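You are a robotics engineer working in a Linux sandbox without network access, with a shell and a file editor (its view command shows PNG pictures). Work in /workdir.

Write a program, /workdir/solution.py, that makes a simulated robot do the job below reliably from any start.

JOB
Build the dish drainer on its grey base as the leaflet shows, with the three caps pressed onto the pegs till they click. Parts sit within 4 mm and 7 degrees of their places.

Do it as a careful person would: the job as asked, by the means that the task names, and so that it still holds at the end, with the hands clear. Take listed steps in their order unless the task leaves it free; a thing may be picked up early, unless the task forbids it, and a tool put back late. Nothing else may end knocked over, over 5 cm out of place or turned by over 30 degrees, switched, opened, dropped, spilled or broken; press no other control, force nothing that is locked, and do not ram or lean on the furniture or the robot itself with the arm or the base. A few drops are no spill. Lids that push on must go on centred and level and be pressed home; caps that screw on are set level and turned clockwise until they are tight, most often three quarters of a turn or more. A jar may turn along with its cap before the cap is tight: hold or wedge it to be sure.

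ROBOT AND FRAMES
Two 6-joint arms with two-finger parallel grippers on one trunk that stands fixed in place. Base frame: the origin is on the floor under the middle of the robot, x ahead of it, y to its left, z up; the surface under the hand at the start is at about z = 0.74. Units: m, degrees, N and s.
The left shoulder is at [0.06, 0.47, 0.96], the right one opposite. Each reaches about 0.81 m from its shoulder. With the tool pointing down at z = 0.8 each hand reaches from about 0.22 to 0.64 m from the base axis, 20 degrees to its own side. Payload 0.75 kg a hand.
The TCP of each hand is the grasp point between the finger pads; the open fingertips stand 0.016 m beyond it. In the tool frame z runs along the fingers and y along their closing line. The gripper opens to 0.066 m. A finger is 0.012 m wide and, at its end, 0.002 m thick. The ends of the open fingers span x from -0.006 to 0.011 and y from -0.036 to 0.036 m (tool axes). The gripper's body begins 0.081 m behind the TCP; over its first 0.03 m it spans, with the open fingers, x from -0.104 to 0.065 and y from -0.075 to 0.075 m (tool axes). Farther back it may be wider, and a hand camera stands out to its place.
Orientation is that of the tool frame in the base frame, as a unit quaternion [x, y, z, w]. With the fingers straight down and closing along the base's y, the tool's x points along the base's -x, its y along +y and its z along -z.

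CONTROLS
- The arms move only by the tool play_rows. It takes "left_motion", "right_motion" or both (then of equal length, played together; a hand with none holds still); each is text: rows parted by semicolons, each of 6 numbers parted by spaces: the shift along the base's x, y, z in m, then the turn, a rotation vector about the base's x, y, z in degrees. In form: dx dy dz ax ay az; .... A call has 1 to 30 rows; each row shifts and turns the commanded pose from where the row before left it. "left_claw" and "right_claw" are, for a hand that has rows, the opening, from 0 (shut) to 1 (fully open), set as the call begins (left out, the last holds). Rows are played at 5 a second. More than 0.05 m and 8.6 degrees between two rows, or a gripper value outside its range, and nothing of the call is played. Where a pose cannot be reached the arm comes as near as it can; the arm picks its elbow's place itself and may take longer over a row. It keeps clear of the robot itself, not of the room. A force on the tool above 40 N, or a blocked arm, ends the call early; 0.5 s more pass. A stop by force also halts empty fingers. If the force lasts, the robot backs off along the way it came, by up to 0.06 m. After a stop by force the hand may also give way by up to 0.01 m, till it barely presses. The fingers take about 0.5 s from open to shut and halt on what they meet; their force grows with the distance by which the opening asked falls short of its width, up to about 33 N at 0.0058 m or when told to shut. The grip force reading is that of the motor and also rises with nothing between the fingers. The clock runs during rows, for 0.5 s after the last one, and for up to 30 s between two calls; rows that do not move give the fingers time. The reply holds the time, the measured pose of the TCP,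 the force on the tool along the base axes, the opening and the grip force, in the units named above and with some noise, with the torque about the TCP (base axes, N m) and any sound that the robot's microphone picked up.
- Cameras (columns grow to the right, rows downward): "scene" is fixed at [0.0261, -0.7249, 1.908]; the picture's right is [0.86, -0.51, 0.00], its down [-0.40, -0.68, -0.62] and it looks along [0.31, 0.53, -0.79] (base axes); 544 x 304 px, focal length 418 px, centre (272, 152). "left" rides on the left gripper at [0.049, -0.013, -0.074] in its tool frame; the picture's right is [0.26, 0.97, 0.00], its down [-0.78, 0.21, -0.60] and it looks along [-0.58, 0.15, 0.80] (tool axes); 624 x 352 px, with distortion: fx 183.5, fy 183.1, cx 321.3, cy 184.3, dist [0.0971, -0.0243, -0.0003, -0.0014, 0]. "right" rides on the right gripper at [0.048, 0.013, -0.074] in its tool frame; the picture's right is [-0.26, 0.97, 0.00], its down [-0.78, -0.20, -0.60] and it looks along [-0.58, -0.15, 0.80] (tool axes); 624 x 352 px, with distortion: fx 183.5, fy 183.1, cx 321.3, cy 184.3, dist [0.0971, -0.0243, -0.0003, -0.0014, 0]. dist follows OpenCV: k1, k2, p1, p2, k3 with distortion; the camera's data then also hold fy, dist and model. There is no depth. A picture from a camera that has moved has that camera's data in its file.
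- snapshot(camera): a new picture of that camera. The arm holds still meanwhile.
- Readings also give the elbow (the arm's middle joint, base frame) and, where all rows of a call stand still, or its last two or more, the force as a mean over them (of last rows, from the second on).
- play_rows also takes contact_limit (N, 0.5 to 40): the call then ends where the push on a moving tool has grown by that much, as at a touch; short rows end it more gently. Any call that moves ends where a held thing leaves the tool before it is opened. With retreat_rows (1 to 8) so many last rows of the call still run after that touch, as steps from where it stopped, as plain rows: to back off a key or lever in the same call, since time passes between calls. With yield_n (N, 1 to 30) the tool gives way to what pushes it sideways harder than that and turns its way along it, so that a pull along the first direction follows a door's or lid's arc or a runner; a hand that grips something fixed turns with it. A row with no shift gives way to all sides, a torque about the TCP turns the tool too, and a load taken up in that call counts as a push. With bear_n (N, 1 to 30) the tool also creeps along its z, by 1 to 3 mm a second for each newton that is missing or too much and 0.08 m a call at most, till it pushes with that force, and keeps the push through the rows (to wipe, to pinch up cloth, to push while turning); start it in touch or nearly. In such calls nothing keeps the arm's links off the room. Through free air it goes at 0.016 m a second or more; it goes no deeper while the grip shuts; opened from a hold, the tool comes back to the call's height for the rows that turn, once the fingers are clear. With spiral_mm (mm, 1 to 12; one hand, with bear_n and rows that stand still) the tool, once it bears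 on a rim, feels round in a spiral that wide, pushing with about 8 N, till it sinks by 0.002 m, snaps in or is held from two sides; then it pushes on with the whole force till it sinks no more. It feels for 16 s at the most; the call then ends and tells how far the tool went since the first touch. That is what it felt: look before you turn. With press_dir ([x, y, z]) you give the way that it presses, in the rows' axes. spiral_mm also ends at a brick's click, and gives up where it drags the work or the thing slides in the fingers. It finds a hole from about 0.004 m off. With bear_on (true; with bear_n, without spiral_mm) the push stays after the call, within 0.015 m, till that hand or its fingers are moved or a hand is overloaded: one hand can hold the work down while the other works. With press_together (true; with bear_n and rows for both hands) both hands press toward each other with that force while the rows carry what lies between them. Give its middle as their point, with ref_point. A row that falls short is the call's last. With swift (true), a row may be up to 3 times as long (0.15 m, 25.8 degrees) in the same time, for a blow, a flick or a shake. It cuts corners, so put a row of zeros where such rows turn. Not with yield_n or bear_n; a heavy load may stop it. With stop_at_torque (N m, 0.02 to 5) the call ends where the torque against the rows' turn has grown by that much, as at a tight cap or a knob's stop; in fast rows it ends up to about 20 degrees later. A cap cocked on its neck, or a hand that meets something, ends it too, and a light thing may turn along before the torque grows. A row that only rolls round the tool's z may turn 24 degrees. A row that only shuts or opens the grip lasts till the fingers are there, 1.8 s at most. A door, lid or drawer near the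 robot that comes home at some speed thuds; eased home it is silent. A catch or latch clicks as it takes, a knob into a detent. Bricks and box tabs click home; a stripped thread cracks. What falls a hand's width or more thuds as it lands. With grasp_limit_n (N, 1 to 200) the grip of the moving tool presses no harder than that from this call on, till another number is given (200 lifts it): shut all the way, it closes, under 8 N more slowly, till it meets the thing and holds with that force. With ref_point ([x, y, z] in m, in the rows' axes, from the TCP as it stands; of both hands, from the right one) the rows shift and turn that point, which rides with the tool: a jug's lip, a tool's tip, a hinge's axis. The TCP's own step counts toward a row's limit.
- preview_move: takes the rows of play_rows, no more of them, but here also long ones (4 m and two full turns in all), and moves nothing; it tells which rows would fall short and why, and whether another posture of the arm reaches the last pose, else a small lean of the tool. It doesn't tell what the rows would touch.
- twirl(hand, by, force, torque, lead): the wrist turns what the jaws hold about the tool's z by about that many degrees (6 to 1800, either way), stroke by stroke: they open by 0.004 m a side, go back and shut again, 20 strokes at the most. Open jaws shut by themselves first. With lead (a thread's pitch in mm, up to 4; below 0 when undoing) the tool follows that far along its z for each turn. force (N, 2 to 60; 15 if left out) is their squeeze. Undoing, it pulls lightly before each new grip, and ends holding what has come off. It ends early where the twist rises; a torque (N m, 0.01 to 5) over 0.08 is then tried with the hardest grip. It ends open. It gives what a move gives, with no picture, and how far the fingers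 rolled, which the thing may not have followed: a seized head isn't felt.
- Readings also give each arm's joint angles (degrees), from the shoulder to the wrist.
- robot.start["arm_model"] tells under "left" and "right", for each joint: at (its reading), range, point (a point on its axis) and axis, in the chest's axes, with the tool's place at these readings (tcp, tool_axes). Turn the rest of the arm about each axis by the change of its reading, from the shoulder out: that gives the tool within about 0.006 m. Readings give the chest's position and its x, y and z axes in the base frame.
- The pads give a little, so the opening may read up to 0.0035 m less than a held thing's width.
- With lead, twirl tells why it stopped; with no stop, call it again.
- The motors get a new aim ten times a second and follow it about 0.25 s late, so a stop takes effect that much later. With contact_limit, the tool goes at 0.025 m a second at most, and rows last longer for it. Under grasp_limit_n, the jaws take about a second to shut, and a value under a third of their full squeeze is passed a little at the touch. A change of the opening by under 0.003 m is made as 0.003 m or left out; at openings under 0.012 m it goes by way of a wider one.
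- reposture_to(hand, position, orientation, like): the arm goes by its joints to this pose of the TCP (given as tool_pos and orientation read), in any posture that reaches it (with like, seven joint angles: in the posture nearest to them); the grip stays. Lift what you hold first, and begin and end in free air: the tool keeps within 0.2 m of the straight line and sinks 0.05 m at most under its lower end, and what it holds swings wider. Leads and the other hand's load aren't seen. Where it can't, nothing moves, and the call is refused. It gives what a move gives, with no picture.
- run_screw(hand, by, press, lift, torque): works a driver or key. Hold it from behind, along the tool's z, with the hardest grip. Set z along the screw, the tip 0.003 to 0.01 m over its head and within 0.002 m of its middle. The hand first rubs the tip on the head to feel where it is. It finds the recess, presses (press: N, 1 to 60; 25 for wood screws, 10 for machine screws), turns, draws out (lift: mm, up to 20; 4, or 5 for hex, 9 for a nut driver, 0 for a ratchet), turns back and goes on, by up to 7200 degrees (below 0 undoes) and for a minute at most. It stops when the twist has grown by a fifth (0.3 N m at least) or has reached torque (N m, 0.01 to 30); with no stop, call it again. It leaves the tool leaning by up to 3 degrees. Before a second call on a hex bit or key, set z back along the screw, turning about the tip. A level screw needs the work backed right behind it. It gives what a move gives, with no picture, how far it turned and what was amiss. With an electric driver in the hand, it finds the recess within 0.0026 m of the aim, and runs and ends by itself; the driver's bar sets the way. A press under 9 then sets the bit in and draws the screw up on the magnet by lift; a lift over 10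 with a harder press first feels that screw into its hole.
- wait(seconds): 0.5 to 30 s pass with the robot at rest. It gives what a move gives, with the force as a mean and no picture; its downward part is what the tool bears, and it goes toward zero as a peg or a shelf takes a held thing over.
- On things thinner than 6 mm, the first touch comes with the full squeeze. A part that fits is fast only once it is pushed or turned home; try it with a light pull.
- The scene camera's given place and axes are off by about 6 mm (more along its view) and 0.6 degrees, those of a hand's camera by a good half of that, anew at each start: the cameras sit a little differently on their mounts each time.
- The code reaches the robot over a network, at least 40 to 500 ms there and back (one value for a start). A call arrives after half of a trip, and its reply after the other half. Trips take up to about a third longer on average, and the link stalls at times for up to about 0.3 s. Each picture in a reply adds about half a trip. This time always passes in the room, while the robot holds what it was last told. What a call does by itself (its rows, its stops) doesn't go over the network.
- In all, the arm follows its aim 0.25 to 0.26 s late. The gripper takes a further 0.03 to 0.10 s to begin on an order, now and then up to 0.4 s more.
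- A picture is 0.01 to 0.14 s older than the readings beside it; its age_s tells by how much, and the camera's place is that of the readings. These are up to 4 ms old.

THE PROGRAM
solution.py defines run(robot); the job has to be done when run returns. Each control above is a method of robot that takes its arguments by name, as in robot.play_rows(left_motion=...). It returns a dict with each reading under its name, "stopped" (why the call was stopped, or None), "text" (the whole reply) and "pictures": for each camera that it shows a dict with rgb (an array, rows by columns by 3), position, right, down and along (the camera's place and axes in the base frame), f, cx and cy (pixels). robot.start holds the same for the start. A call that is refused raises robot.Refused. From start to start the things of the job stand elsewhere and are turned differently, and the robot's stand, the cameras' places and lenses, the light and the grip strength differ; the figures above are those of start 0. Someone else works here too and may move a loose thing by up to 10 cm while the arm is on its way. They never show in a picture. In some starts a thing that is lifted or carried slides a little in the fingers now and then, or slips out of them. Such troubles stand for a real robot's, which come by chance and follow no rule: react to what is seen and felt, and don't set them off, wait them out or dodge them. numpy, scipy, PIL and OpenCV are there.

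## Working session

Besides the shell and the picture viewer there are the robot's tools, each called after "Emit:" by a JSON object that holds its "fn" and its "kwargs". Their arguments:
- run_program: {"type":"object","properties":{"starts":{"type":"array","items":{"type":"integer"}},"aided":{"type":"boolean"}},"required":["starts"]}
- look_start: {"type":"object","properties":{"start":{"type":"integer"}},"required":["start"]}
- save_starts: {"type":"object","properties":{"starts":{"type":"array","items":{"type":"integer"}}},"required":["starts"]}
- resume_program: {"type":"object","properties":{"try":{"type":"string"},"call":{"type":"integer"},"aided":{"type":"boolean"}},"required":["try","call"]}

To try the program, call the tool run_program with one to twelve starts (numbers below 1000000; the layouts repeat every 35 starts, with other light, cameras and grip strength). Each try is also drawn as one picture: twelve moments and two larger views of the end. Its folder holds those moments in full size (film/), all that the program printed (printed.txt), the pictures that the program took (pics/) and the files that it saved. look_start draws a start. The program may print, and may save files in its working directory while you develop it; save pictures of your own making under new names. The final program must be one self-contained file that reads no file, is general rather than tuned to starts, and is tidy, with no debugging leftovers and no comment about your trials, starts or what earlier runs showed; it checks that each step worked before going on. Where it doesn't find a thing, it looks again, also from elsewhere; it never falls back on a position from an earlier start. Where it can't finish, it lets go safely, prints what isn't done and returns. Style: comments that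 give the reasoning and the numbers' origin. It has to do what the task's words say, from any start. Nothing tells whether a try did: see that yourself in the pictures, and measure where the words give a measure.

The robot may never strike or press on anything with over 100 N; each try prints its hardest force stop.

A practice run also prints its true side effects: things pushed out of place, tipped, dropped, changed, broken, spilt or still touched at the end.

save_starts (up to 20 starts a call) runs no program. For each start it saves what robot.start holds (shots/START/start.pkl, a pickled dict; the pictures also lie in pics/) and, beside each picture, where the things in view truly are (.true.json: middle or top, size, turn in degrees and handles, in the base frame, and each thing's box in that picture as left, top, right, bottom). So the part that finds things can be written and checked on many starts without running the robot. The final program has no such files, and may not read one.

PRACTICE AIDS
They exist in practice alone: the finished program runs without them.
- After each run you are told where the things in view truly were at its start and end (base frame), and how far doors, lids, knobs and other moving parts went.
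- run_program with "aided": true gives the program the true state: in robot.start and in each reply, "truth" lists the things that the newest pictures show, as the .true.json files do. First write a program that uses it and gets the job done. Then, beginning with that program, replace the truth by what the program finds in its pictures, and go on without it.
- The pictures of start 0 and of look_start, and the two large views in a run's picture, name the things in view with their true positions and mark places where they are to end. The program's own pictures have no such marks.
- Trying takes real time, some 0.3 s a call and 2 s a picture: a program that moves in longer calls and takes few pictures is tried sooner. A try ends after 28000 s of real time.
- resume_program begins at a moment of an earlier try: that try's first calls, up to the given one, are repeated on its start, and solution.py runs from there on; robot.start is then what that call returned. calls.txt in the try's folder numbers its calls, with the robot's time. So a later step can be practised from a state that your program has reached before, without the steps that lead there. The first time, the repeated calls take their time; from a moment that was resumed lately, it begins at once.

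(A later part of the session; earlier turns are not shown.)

View /workdir/tmp/a.png

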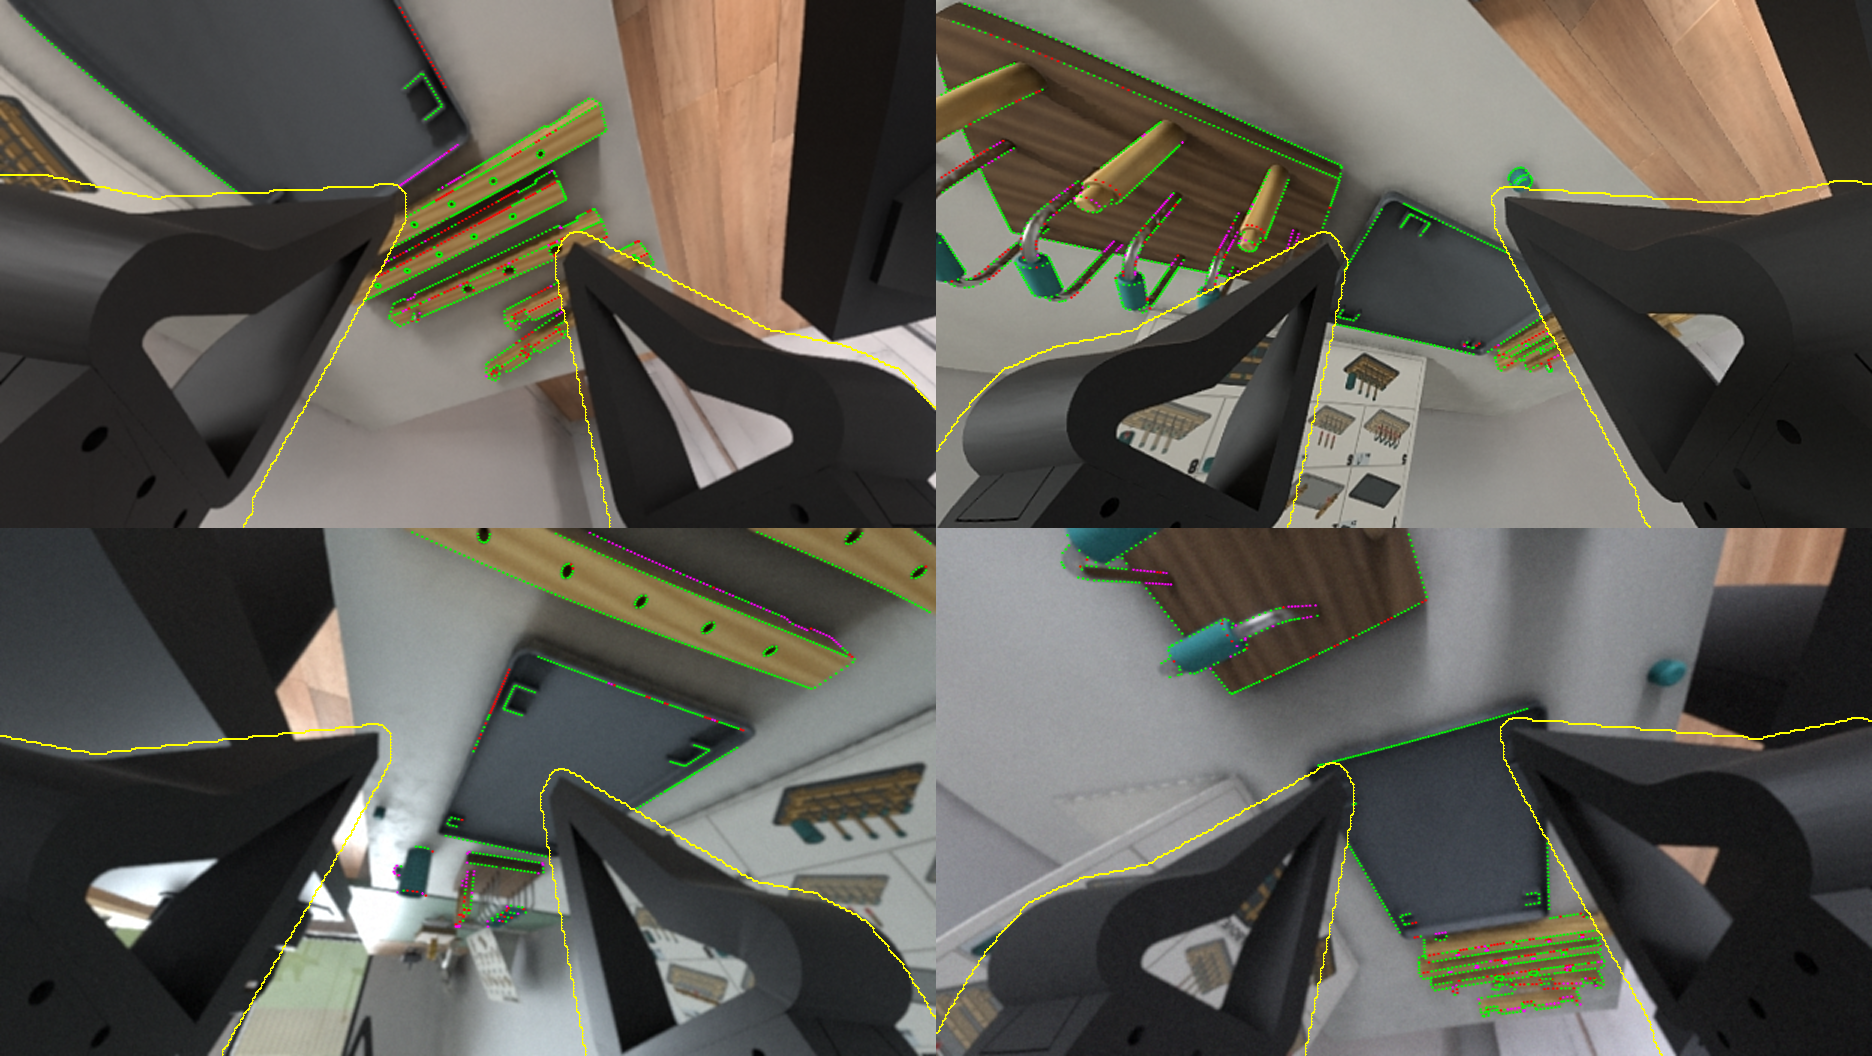

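```bash
cd /workdir; ls; ls src tmp runs; wc -l src/*.py; cat src/a_geom.py src/b_shapes.py
```

```text
explib.py
pics
runs
shots
solution.py
src
start0
tmp
tools.py
runs:
003_start6
004_start0
005_start0
006_start0
007_start0
007_start4
007_start9

src:
a_geom.py
b_shapes.py
c_picture.py
d_fit.py
e_kin.py
f_world.py

tmp:
a.png
b.png
ba.py
ba0.pkl
ba2.py
ba4.pkl
ba9.pkl
base.py
c.png
cam0.pkl
cam4.pkl
cam9.pkl
col.py
d.png
e.png
f1.py
fing.py
fit0.pkl
fit4.pkl
fit9.pkl
j1.py
j2.py
j3.py
j4.py
j5.py
j6.py
j7.py
j8.py
lay.py
reach.py
t1.py
t2.py
w1.py
   72 src/a_geom.py
  186 src/b_shapes.py
   85 src/c_picture.py
  172 src/d_fit.py
   46 src/e_kin.py
  281 src/f_world.py
  842 total
import itertools

import cv2
import numpy as np
from scipy import ndimage
from scipy.spatial import ConvexHull
from scipy.spatial.transform import Rotation

MM = 0.001
DEG = np.pi / 180
UP = np.array([0.0, 0.0, 1.0])
HANDS = ("left", "right")


# ----------------------------------------------------------------------------
# Poses are 4 x 4 matrices; a twist is (shift, rotation vector).
# ----------------------------------------------------------------------------
def pose(R=None, t=(0, 0, 0)):
    T = np.eye(4)
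    if R is not None:
        T[:3, :3] = R
    T[:3, 3] = t
    return T


def shift(x=0.0, y=0.0, z=0.0):
    return pose(None, (x, y, z))


def rot(vector):
    return cv2.Rodrigues(np.asarray(vector, float))[0]


def rotvec(R):
    return Rotation.from_matrix(R[:3, :3]).as_rotvec()


def flat(x, y, yaw, z=0.0):
    """A level pose."""
    return pose(rot([0, 0, yaw]), (x, y, z))


def yaw_of(T):
    return np.arctan2(T[1, 0], T[0, 0])


def inv(T):
    return pose(T[:3, :3].T, -T[:3, :3].T @ T[:3, 3])


def twist(xi):
    return pose(rot(xi[3:]), xi[:3])


def untwist(T):
    return np.r_[T[:3, 3], rotvec(T)]


def apply(T, points):
    return np.asarray(points, float) @ T[:3, :3].T + T[:3, 3]


def unit(v):
    return v / (np.linalg.norm(v, axis=-1, keepdims=True) + 1e-12)


def wrap(angle, period=2 * np.pi):
    return (angle + period / 2) % period - period / 2


def heading(angle):
    return np.array([np.cos(angle), np.sin(angle), 0.0])


# ----------------------------------------------------------------------------
# The parts. Each has its origin in the middle of its underside, z up and x
# along its length. The sizes were measured in close pictures of the parts.
# ----------------------------------------------------------------------------
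TABLE, PINE, WALNUT, GREY, TEAL, STEEL, HOLE, RIDGE = range(8)

DIM = dict(TRAY_L=325, TRAY_W=227.2, TRAY_H=19.8, TRAY_WALL=3, TRAY_FLOOR=4, TRAY_FOOT=0.5,
           POCKET_X=120, POCKET_W=25.1, POCKET_Y=102.7, POCKET_Y0=83, POCKET_H=14,
           BEARER_L=200, BEARER_W=20, BEARER_H=26, BN_X=76, BN_W=23.4, BN_D=8,
           RAIL_L=300, RAIL_W=22, RAIL_H=28, RN_X=120, RN_W=20.8, RN_D=7,
           HOOP_PITCH=48, HOOP_HOLE=3.1, PEG_X0=-96, PEG_PITCH=60, PEG_HOLE=7.3, PIN_X=108, PIN_R=3.7, PIN_H=15,
           HOLDER_L=219.3, HOLDER_W=164.5, HOLDER_H=23.7, HOLDER_HOOP_Y=28, HOLDER_PEG_Y=-65, HOLDER_PITCH=44, HOLDER_PEG_PITCH=66,
           HOOP_SPAN=76, HOOP_H=91.5, WIRE_R=2.7, BEND_R=18, SLEEVE_R=6.4, SLEEVE_L=31,
           PEG_R=7, PEG_H=108, TIP_R=4.5, TIP_H=11.5, CAP_R=8.9, CAP_H=17.6, CAP_TOP=6.3, CAP_SIDE=14.5, CUP_R=27, CUP_H=88)


class Shape:
    """Solids that hide what lies behind them, and the edges that show in a picture."""

    def __init__(self):
        self.boxes, self.rods, self.edges = [], [], []

    def line(self, a, b, kind=-1, spacing=2.5 * MM):
        a, b = np.array(a, float), np.array(b, float)
        n = max(2, int(np.linalg.norm(b - a) / spacing))
        s = (np.arange(n)[:, None] + 0.5) / n
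        self.edges.append((a + s * (b - a), np.tile(unit(b - a), (n, 1)), kind, np.linalg.norm(b - a) / n))

    def ring(self, centre, radius, kind=-1, axis=UP):
        """Runs counter-clockwise about the axis."""
        n = max(16, int(2 * np.pi * radius / (2.5 * MM)))
        u = unit(np.cross(axis, [0.1, 1.0, 0.05]))
        v = np.cross(axis, u)
        a = np.arange(n)[:, None] * 2 * np.pi / n
        self.edges.append((centre + radius * (np.cos(a) * u + np.sin(a) * v), np.cos(a) * v - np.sin(a) * u,
                           kind, 2 * np.pi * radius / n))

    def rod(self, a, b, radius, material, ends=(True, True)):
        a, b = np.array(a, float), np.array(b, float)
        self.rods.append((a, b, radius, material))
        for end, wanted in zip((a, b), ends):
            if wanted:
                self.ring(end, radius, axis=unit(b - a))

    def bar(self, length, width, height, material, notches=(), notch_width=0.0, notch_z=(0.0, 0.0)):
        """A bar with notches cut across its top or its underside."""
        on_top = notch_z[0] > 0
        xs = [-length / 2] + [x + s * notch_width / 2 for x in notches for s in (-1, 1)] + [length / 2]
        cut, rim, back = (notch_z[0], height, 0.0) if on_top else (notch_z[1], 0.0, height)
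        profile = [(-length / 2, back)]
        for i, (x0, x1) in enumerate(zip(xs, xs[1:])):
            z = cut if i % 2 else rim
            profile += [(x0, z), (x1, z)]
            if i % 2 == 0:
                self.boxes.append(((x0, -width / 2, 0.0), (x1, width / 2, height), material))
        if notches:
            self.boxes.append(((xs[0], -width / 2, min(cut, back)), (xs[-1], width / 2, max(cut, back)), material))
        profile.append((length / 2, back))
        for (x0, z0), (x1, z1) in zip(profile, profile[1:] + profile[:1]):
            self.line((x0, -width / 2, z0), (x0, width / 2, z0))
            for y in (-width / 2, width / 2):
                self.line((x0, y, z0), (x1, y, z1))

    def done(self):
        self.P, self.D = (np.vstack([e[i] for e in self.edges]) for i in (0, 1))
        self.kind, self.step = (np.concatenate([np.full(len(e[0]), e[i]) for e in self.edges]) for i in (2, 3))
        self.group = np.concatenate([np.full(len(e[0]), i) for i, e in enumerate(self.edges)])
        corners = [np.array(c) for b in self.boxes for c in b[:2]]
        corners += [end + s * r[2] for r in self.rods for end in r[:2] for s in (-1, 1)]
        self.low, self.high = np.min(corners, 0), np.max(corners, 0)
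        return self

    def contour(self, eye):
        """Edge points with tangent, kind, spacing and the number of their edge; rods add their outlines."""
        out = [(self.P, self.D, self.kind, self.step, self.group)]
        for i, (a, b, radius, _) in enumerate(self.rods):
            axis, length = unit(b - a), np.linalg.norm(b - a)
            away = (eye - a) - ((eye - a) @ axis) * axis
            c = radius / max(np.linalg.norm(away), 1e-9)
            if c < 0.95:
                n = max(2, int(length / (2.5 * MM)))
                middle = a + (np.arange(n)[:, None] + 0.5) / n * (b - a)
                for s in (-1, 1):
                    side = c * unit(away) + s * np.sqrt(1 - c * c) * np.cross(axis, unit(away))
                    out.append((middle + radius * side, np.tile(axis, (n, 1)), np.full(n, -1), np.full(n, length / n),
                                np.full(n, len(self.edges) + 2 * i + (s > 0))))
        return [np.concatenate(column) for column in zip(*out)]

    def cast(self, eye, rays, shrink=0.0):
        """Where each ray first meets the shape, in ray lengths, and the material there."""
        depth, material = np.full(len(rays), np.inf), np.zeros(len(rays), int)
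        rays = np.where(np.abs(rays) < 1e-9, 1e-9, rays)
        near = np.flatnonzero(np.isfinite(_box_hit(eye, rays, self.low, self.high, inside=True)))
        if len(near):
            r = rays[near]
            hits = [_box_hit(eye, r, np.add(lo, shrink), np.subtract(hi, shrink)) for lo, hi, _ in self.boxes]
            hits += [_rod_hit(eye, r, a, b, radius, shrink) for a, b, radius, _ in self.rods]
            depth[near] = np.min(hits, 0)
            material[near] = np.array([solid[-1] for solid in self.boxes + self.rods])[np.argmin(hits, 0)]
        return depth, material


def _box_hit(eye, rays, low, high, inside=False):
    a, b = (low - eye) / rays, (high - eye) / rays
    enter, leave = np.minimum(a, b).max(1), np.maximum(a, b).min(1)
    return np.where((enter <= leave) & ((leave if inside else enter) > 0), enter, np.inf)


def _rod_hit(eye, rays, a, b, radius, shrink):
    axis, length = unit(b - a), np.linalg.norm(b - a)
    along, e = rays @ axis + 1e-12, (eye - a) @ axis
    r, o = rays - along[:, None] * axis, eye - a - e * axis
    A, B = (r * r).sum(1) + 1e-15, r @ o
    disc = B * B - A * (o @ o - (radius - shrink) ** 2)
    root = np.sqrt(np.maximum(disc, 0))
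    c0, c1 = (shrink - e) / along, (length - shrink - e) / along
    enter = np.maximum((-B - root) / A, np.minimum(c0, c1))
    leave = np.minimum((-B + root) / A, np.maximum(c0, c1))
    return np.where((disc > 0) & (enter <= leave) & (enter > 0), enter, np.inf)


def make_shapes(D):
    d = type("D", (), {k: v * MM for k, v in D.items()})
    S = {name: Shape() for name in ("tray", "bearer", "hoop rail", "peg rail", "holder", "hoop", "peg", "cap", "cup")}
    s = S["tray"]
    x, y = d.TRAY_L / 2, d.TRAY_W / 2
    s.boxes.append(((-x, -y, 0), (x, y, d.TRAY_FLOOR), GREY))
    for k in (-1, 1):
        xs, ys = sorted((k * x, k * (x - d.TRAY_WALL))), sorted((k * y, k * (y - d.TRAY_WALL)))
        s.boxes += [((xs[0], -y, 0), (xs[1], y, d.TRAY_H), GREY), ((-x, ys[0], 0), (x, ys[1], d.TRAY_H), GREY)]
        for z, e in ((0, d.TRAY_FOOT), (d.TRAY_H, 0)):
            s.line((k * (x - e), -y + 0.015, z), (k * (x - e), y - 0.015, z))
            s.line((-x + 0.015, k * (y - e), z), (x - 0.015, k * (y - e), z))
        for m in (-1, 1):
            x0, x1 = k * d.POCKET_X - d.POCKET_W / 2, k * d.POCKET_X + d.POCKET_W / 2
            s.line((x0, m * d.POCKET_Y, d.POCKET_H), (x1, m * d.POCKET_Y, d.POCKET_H), RIDGE)
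            for xx in (x0, x1):
                s.line((xx, m * d.POCKET_Y0, d.POCKET_H), (xx, m * d.POCKET_Y, d.POCKET_H), RIDGE)
    S["bearer"].bar(d.BEARER_L, d.BEARER_W, d.BEARER_H, PINE, (-d.BN_X, 0, d.BN_X), d.BN_W, (d.BEARER_H - d.BN_D, d.BEARER_H))
    for name in ("hoop rail", "peg rail"):
        S[name].bar(d.RAIL_L, d.RAIL_W, d.RAIL_H, PINE, (-d.RN_X, d.RN_X), d.RN_W, (0, d.RN_D))
    for i in range(-2, 3):
        S["hoop rail"].ring((i * d.HOOP_PITCH, 0, d.RAIL_H), d.HOOP_HOLE, HOLE)
    for i in range(3):
        S["peg rail"].ring((d.PEG_X0 + i * d.PEG_PITCH, 0, d.RAIL_H), d.PEG_HOLE, HOLE)
    S["peg rail"].rod((d.PIN_X, 0, d.RAIL_H), (d.PIN_X, 0, d.RAIL_H + d.PIN_H), d.PIN_R, STEEL, (False, True))
    S["holder"].bar(d.HOLDER_L, d.HOLDER_W, d.HOLDER_H, WALNUT)
    s = S["hoop"]
    s.rod((-d.SLEEVE_L / 2, 0, d.HOOP_H), (d.SLEEVE_L / 2, 0, d.HOOP_H), d.SLEEVE_R, TEAL)
    for k in (-1, 1):
        x = k * d.HOOP_SPAN / 2
        bend = [(x - k * d.BEND_R * (1 - np.cos(a)), 0, d.HOOP_H - d.BEND_R * (1 - np.sin(a))) for a in np.linspace(0, np.pi / 2, 4)]
        s.rod((x, 0, 0), bend[0], d.WIRE_R, STEEL, (True, False))
        for a, b in zip(bend, bend[1:] + [(k * d.SLEEVE_L / 2, 0, d.HOOP_H)]):
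            s.rod(a, b, d.WIRE_R, STEEL, (False, False))
    S["peg"].rod((0, 0, 0), (0, 0, d.PEG_H - d.TIP_H), d.PEG_R, PINE)
    S["peg"].rod((0, 0, d.PEG_H - d.TIP_H), (0, 0, d.PEG_H), d.TIP_R, PINE, (False, True))
    S["cap"].rod((0, 0, 0), (0, 0, d.CAP_SIDE), d.CAP_R, TEAL)
    S["cap"].rod((0, 0, d.CAP_SIDE), (0, 0, d.CAP_H), d.CAP_TOP, TEAL, (False, True))
    S["cup"].rod((0, 0, 0), (0, 0, d.CUP_H), d.CUP_R, TEAL)
    return {name: shape.done() for name, shape in S.items()}


SHAPES = make_shapes(DIM)



def hull(points):
    """The planes of a convex solid whose corners are given in mm."""
    return np.unique(ConvexHull(np.array(points) * MM).equations.round(6), axis=0)


# The finger on the tool's +y side at an opening of zero: the blade, and the bulge and root behind it.
# Triangulated from how its edges move in the hand's picture as the gripper opens.
FINGER = [hull([(8.3, 0, 16.4), (-1.5, 0, 16.4), (8.3, 2, 16.4), (-1.5, 2, 16.4), (19, 5, -37), (19, 25, -37),
                (-27.5, 7, -58), (-27.5, 29, -58), (17, 7, -58), (17, 29, -58)]),
          hull([(x, y, z) for y in (6, 27) for x, z in ((19, -37), (24, -42), (26, -48), (25, -54), (21, -59), (16, -85),
                                                        (-27.5, -85), (-27.5, -58))])]
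# The three straight edges near its tip that show against the background, with the finger on their left.
FINGER_EDGES = np.array([[(8.26, 0.09, 16.39), (-1.45, -0.04, 16.22)], [(15.64, 17.55, -20), (8.26, 2.04, 16.39)],
                         [(-1.45, -0.04, 16.22), (-16.09, 3.99, -25)]]) * MM
# The gripper's body as the task gives it, drawn on to the wrist, and the camera.
PALM = [hull(list(itertools.product((-104, 65), (-75, 75), (-81, -135))) + list(itertools.product((-35, 35), (-35, 35), (-230,)))),
        hull(list(itertools.product((36, 66), (-28, 28), (-64, -95))))]
```

```bash
cd /workdir; cat src/c_picture.py src/d_fit.py
```

```text
# ----------------------------------------------------------------------------
# Pictures
# ----------------------------------------------------------------------------
def soft(x, zero, one):
    """Rises from 0 at 'zero' to 1 at 'one'."""
    return np.clip((x - zero) / (one - zero), 0, 1)


class Picture:
    """A picture with its lens, and for each material a map of how much a pixel looks like it."""
    _rays = {}

    def __init__(self, data):
        self.rgb = np.asarray(data["rgb"], np.float32)
        self.height, self.width = self.rgb.shape[:2]
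        self.focal = np.array([data["f"], data.get("fy", data["f"])])
        self.centre = np.array([data["cx"], data["cy"]])
        self.dist = np.array(data.get("dist", np.zeros(5)), float)
        axes = np.c_[data["right"], data["down"], data["along"]]
        self.given = pose(Rotation.from_matrix(axes).as_matrix(), data["position"])
        self.free = np.ones((self.height, self.width), bool)

    def project(self, X):
        """Pixels of points in the camera's frame, and which of them lie in the picture."""
        z = np.maximum(X[:, 2], 1e-4)
        x, y = X[:, 0] / z, X[:, 1] / z
        r2 = np.minimum(x * x + y * y, 4.0)     # the lens polynomial folds back beyond the corners
        k1, k2, p1, p2, k3 = self.dist
        k = 1 + r2 * (k1 + r2 * (k2 + r2 * k3))
        uv = np.c_[x * k + 2 * p1 * x * y + p2 * (r2 + 2 * x * x), y * k + p1 * (r2 + 2 * y * y) + 2 * p2 * x * y]
        uv = uv * self.focal + self.centre
        inside = (X[:, 2] > 0.01) & (r2 < 3.3) & (uv > 2).all(1) & (uv < (self.width - 3, self.height - 3)).all(1)
        return uv, inside

    def rays(self, uv):
        """Directions in the camera's frame, with z = 1."""
        xy = target = (np.asarray(uv, float) - self.centre) / self.focal
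        for _ in range(6):
            xy = xy + 0.9 * (target - (self.project(np.c_[xy, np.ones(len(xy))])[0] - self.centre) / self.focal)
        return np.c_[xy, np.ones(len(xy))]

    def coarse_rays(self):
        """The rays of every second pixel."""
        key = (self.width, self.height, *self.focal, *self.centre)
        if key not in self._rays:
            v, u = np.mgrid[0:self.height:2, 0:self.width:2]
            self._rays[key] = self.rays(np.c_[u.ravel(), v.ravel()] + 0.5).astype(np.float32)
        return self._rays[key]

    def full_size(self, coarse):
        coarse = coarse.reshape((self.height + 1) // 2, (self.width + 1) // 2)
        return cv2.resize(coarse.astype(np.uint8), (self.width, self.height), interpolation=cv2.INTER_NEAREST)

    def hide(self, solids, margin):
        """Marks what convex solids cover. Each is given by its planes and the camera's pose in its frame."""
        rays = self.coarse_rays()
        hidden = np.zeros(len(rays), bool)
        for planes, camera in solids:
            height = (planes[:, :3] @ camera[:3, 3] + planes[:, 3]).astype(np.float32)
            rate = (planes[:, :3] @ camera[:3, :3]).astype(np.float32) @ rays.T
            t = -height[:, None] / np.where(np.abs(rate) < 1e-9, 1e-9, rate)
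            hidden |= np.where(rate < 0, t, 0).max(0) < np.where(rate < 0, np.inf, t).min(0)
        disc = cv2.getStructuringElement(cv2.MORPH_ELLIPSE, (2 * margin + 1,) * 2)
        self.free &= cv2.dilate(self.full_size(hidden), disc) == 0

    def classify(self, on_table):
        """Colours are taken as logarithms against the bare table's, which removes light, shade and cast."""
        self.smooth = cv2.GaussianBlur(self.rgb, (0, 0), 0.6)
        log = np.log(self.smooth + 6)
        warm, green, light = log[..., 0] - log[..., 2], log[..., 1] - (log[..., 0] + log[..., 2]) / 2, log.mean(2)
        grey = self.free & (np.abs(warm - 0.1) < 0.25) & (np.abs(green - 0.02) < 0.06) & (self.smooth.max(2) < 250)
        bare = grey & on_table
        if bare.sum() < 300:
            bare = grey if grey.sum() >= 300 else self.free
        bare = bare & (light >= np.percentile(light[bare], 30))
        self.white = np.array([np.median(c[bare]) for c in (warm, green, light)])
        warm, green, light = warm - self.white[0], green - self.white[1], light - self.white[2]
        brown = soft(warm, 0.15, 0.38)
        yellow = soft(green - 0.06 * warm, -0.01, 0.03)
        teal = soft(green - 0.5 * warm, 0.22, 0.42) * soft(-warm, 0.12, 0.3)
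        self.like = {PINE: brown * yellow, TEAL: teal, WALNUT: brown * (1 - yellow),
                     GREY: soft(-light - 2.0 * np.minimum(warm, 0.2), 0.25, 0.6) * (1 - brown) * (1 - teal)}
        self.warm, self.green, self.light = warm, green, light


# ----------------------------------------------------------------------------
# Fitting models to pictures
# ----------------------------------------------------------------------------
class Node:
    """A pose under a parent node (None: the base frame), with the shape of a part or none."""

    def __init__(self, name, T, parent=None, kind=None):
        self.name, self.T, self.parent, self.kind = name, T, parent, kind
        self.shape = SHAPES.get(kind)

    def world(self):
        return self.T if self.parent is None else self.parent.world() @ self.T

    def chain(self):
        return [self] + ([] if self.parent is None else self.parent.chain())

    def place(self):
        return self.world()[:3, 3]

    def moved(self, value, change):
        return value @ twist(change)


class Angles(Node):
    """Six numbers in the place of a pose."""

    def moved(self, value, change):
        return value + change


def cast(bodies, eye, rays, shrink=0.0):
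    """Depth, material and number of the body that each ray (base frame) meets first."""
    depth, material, which = np.full(len(rays), np.inf), np.zeros(len(rays), int), np.full(len(rays), -1)
    for i, body in enumerate(bodies):
        T = body.world()
        d, m = body.shape.cast((eye - T[:3, 3]) @ T[:3, :3], rays @ T[:3, :3], shrink)
        first = d < depth
        depth[first], material[first], which[first] = d[first], m[first], i
    return depth, material, which


class Outline:
    """The edge points of some bodies that a camera should see, and the materials on both their sides."""

    def __init__(self, picture, camera, bodies, blockers, spacing=3.0):
        self.picture, self.camera, self.bodies = picture, camera, list(bodies)
        C = camera.world()
        eye, rows = C[:3, 3], []
        for i, body in enumerate(self.bodies):
            T = inv(C) @ body.world()
            P, D, kind, step, group = body.shape.contour(inv(T)[:3, 3])
            uv, inside = picture.project(apply(T, P))
            tangent = (picture.project(apply(T, P + D * 1e-4))[0] - uv) * 1e4
            length = np.linalg.norm(tangent, axis=1) * step
            stride = np.clip(spacing / (length + 1e-6), 1, 12).astype(int)
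            keep = inside & (np.arange(len(P)) % np.where(kind == HOLE, np.minimum(stride, 2), stride) == 0) & (length > 0.15)
            rows.append((P[keep], D[keep], kind[keep], group[keep], np.full(keep.sum(), i), uv[keep],
                         unit(tangent[keep]), apply(body.world(), P[keep]), np.minimum(length * stride / spacing, 2)[keep]))
        P, D, kind, group, owner, uv, tangent, X, share = (np.concatenate(c) for c in zip(*rows))
        keep = picture.free[tuple(np.rint(uv[:, ::-1]).astype(int).T)]
        keep[keep] = cast(blockers, eye, X[keep] - eye, shrink=0.3 * MM)[0] > 1
        k = np.flatnonzero(keep)
        normal = np.c_[-tangent[k, 1], tangent[k, 0]]
        offsets = np.array([-2.5, -0.4, 0.4, 2.5])[:, None, None]
        rays = picture.rays((uv[k] + offsets * normal).reshape(-1, 2)) @ C[:3, :3].T
        depth, material, _ = (a.reshape(4, -1) for a in cast(blockers, eye, rays))
        # An edge right beside another one would be confused with it.
        clean = (material[0] == material[1]) & (material[2] == material[3])
        own = (X[k] - eye) @ C[:3, 2]
        clean &= (depth.min(0) > own - 0.012) | (kind[k] == RIDGE)
        k = k[clean]
        self.P, self.D, self.kind, self.group, self.owner, self.share = (a[k] for a in (P, D, kind, group, owner, share))
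        self.sides = material[[0, 3]][:, clean]
        self.range = own[clean]
        # The points of one edge share its error of some 0.15 px, against 0.4 px of their own,
        # so a long edge counts for no more than seven points.
        _, edge = np.unique(self.owner * 1000 + self.group, return_inverse=True)
        self.weight = self.share / (1 + np.bincount(edge, self.share)[edge] / 7)

    def locate(self):
        """Pixels and normals at the present poses."""
        C = inv(self.camera.world())
        self.X, self.Xc, Dc = np.zeros((3, len(self.P), 3))
        for i, body in enumerate(self.bodies):
            m = self.owner == i
            T = body.world()
            self.X[m], Dc[m] = apply(T, self.P[m]), self.D[m] @ (C @ T)[:3, :3].T
        self.Xc = apply(C, self.X)
        self.uv, self.inside = self.picture.project(self.Xc)
        tangent = unit(self.picture.project(self.Xc + Dc * 1e-4)[0] - self.uv)
        self.normal = np.c_[-tangent[:, 1], tangent[:, 0]]

    def jacobian(self, index):
        """How far each point moves along its normal (px) with a twist of each node in 'index'."""
        slope = np.stack([((self.picture.project(self.Xc + e * 1e-5)[0] - self.uv) * self.normal).sum(1) * 1e5
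                          for e in np.eye(3)], 1) @ self.camera.world()[:3, :3].T
        J = np.zeros((len(self.P), 6 * len(index)))
        everything = np.ones(len(J), bool)
        terms = [(node, everything, -1) for node in self.camera.chain()]
        terms += [(node, self.owner == i, 1) for i, body in enumerate(self.bodies) for node in body.chain()]
        for node, m, sign in terms:
            if node in index and m.any():
                T = node.world()
                g, lever = slope[m] @ T[:3, :3], (self.X[m] - T[:3, 3]) @ T[:3, :3]
                J[m, 6 * index[node]:6 * index[node] + 6] += sign * np.c_[g, np.cross(lever, g)]
        return J

    def evidence(self, reach):
        """Along each normal, in half pixels out to 'reach': the offsets, the strength of an edge of the
        expected sort there, and the plain strength, whose peak gives the exact place."""
        picture, pad = self.picture, 6
        s = np.arange(-2 * int(np.ceil(reach)) - pad, 2 * int(np.ceil(reach)) + pad + 1) / 2
        tangent = np.c_[self.normal[:, 1], -self.normal[:, 0]] * np.where(self.kind == HOLE, 0.3, 1.0)[:, None]

        def sample(image, rows, along=0.0):
            xy = (self.uv[rows, None] + s[:, None] * self.normal[rows, None] + along * tangent[rows, None]).astype(np.float32)
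            return cv2.remap(image, xy[..., 0], xy[..., 1], cv2.INTER_LINEAR, borderMode=cv2.BORDER_REPLICATE)

        rows = np.arange(len(self.P))
        colour = sum(sample(picture.smooth, rows, a) for a in (-1.0, 0.0, 1.0)) / 3
        step = np.roll(colour, -1, 1) - np.roll(colour, 1, 1)
        plain = np.sqrt((step ** 2).mean(2))
        rise = step.mean(2)
        hole, ridge = self.kind == HOLE, self.kind == RIDGE
        # Seen from above a ring runs so that its normal points outward, where the wood is lighter.
        plain[hole] = np.maximum(rise[hole], 0)
        if ridge.any():
            grey = colour[ridge].mean(2)
            for w in np.unique(width := np.clip(np.rint(2 * picture.focal[0] * 2.6 * MM / self.range[ridge]), 3, 10).astype(int)):
                g = ndimage.gaussian_filter1d(grey[width == w], w / 4, axis=1)
                plain[np.flatnonzero(ridge)[width == w]] = np.maximum(g - (np.roll(g, w, 1) + np.roll(g, -w, 1)) / 2, 0)
        gate = np.ones_like(plain)
        for side, sign in ((0, 1), (1, -1)):
            for material, like in picture.like.items():
                m = np.flatnonzero(self.sides[side] == material)
                if len(m):
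                    profile = sample(like, m)
                    here, there = np.roll(profile, 4 * sign, 1), np.roll(profile, -5 * sign, 1)
                    alone = (self.sides[1 - side, m] != material)[:, None]
                    if material == GREY:    # shadows on the table are as grey as the tray, but lighter
                        darker = soft(sign * (rise[m] + step[m, :, 0] - step[m, :, 2]), -1, 1)
                        gate[m] *= np.where(alone & (self.sides[1 - side, m] == TABLE)[:, None], darker * (0.3 + 0.7 * here), 1)
                    else:
                        gate[m] *= np.where(hole[m, None], 1, np.where(alone, here * (1 - 0.9 * there), here ** 0.5))
        xy = self.uv[:, None] + s[:, None] * self.normal[:, None]
        valid = (xy > 1).all(2) & (xy < (picture.width - 2, picture.height - 2)).all(2) & self.inside[:, None]
        valid &= sample(picture.free.astype(np.float32), rows) > 0.5
        # Strength levels off at a clear edge (some 8 grey levels a pixel), so that none outvotes the rest.
        score = valid * gate * plain / (plain + 8)
        return s[pad:-pad], score[:, pad:-pad], plain[:, pad - 1:-pad + 1]

    def match(self, reach):
        """Takes the best edge along each normal as the point's goal; 'reach' may differ by point."""
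        reach = np.broadcast_to(reach, len(self.P))
        s, score, plain = self.evidence(reach.max())
        peak = (plain[:, 1:-1] >= plain[:, :-2]) & (plain[:, 1:-1] > plain[:, 2:])
        score = score * peak * (np.abs(s) <= reach[:, None])
        best = np.argmax(score * np.exp(-0.7 * (s / reach[:, None]) ** 2), 1)
        rows = np.arange(len(best))
        a, b, c = (plain[rows, best + i] for i in range(3))
        self.offset = s[best] + 0.25 * (a - c) / np.minimum(a - 2 * b + c, -1e-6) * peak[rows, best]
        self.goal = self.uv + self.offset[:, None] * self.normal
        self.strength = score[rows, best]

    def creases(self):
        """Edges with one material on both sides: faint, and easily confused with the grain."""
        return (self.sides[0] == self.sides[1]) & (self.kind < 0)

    def residual(self):
        return ((self.goal - self.uv) * self.normal).sum(1)
```

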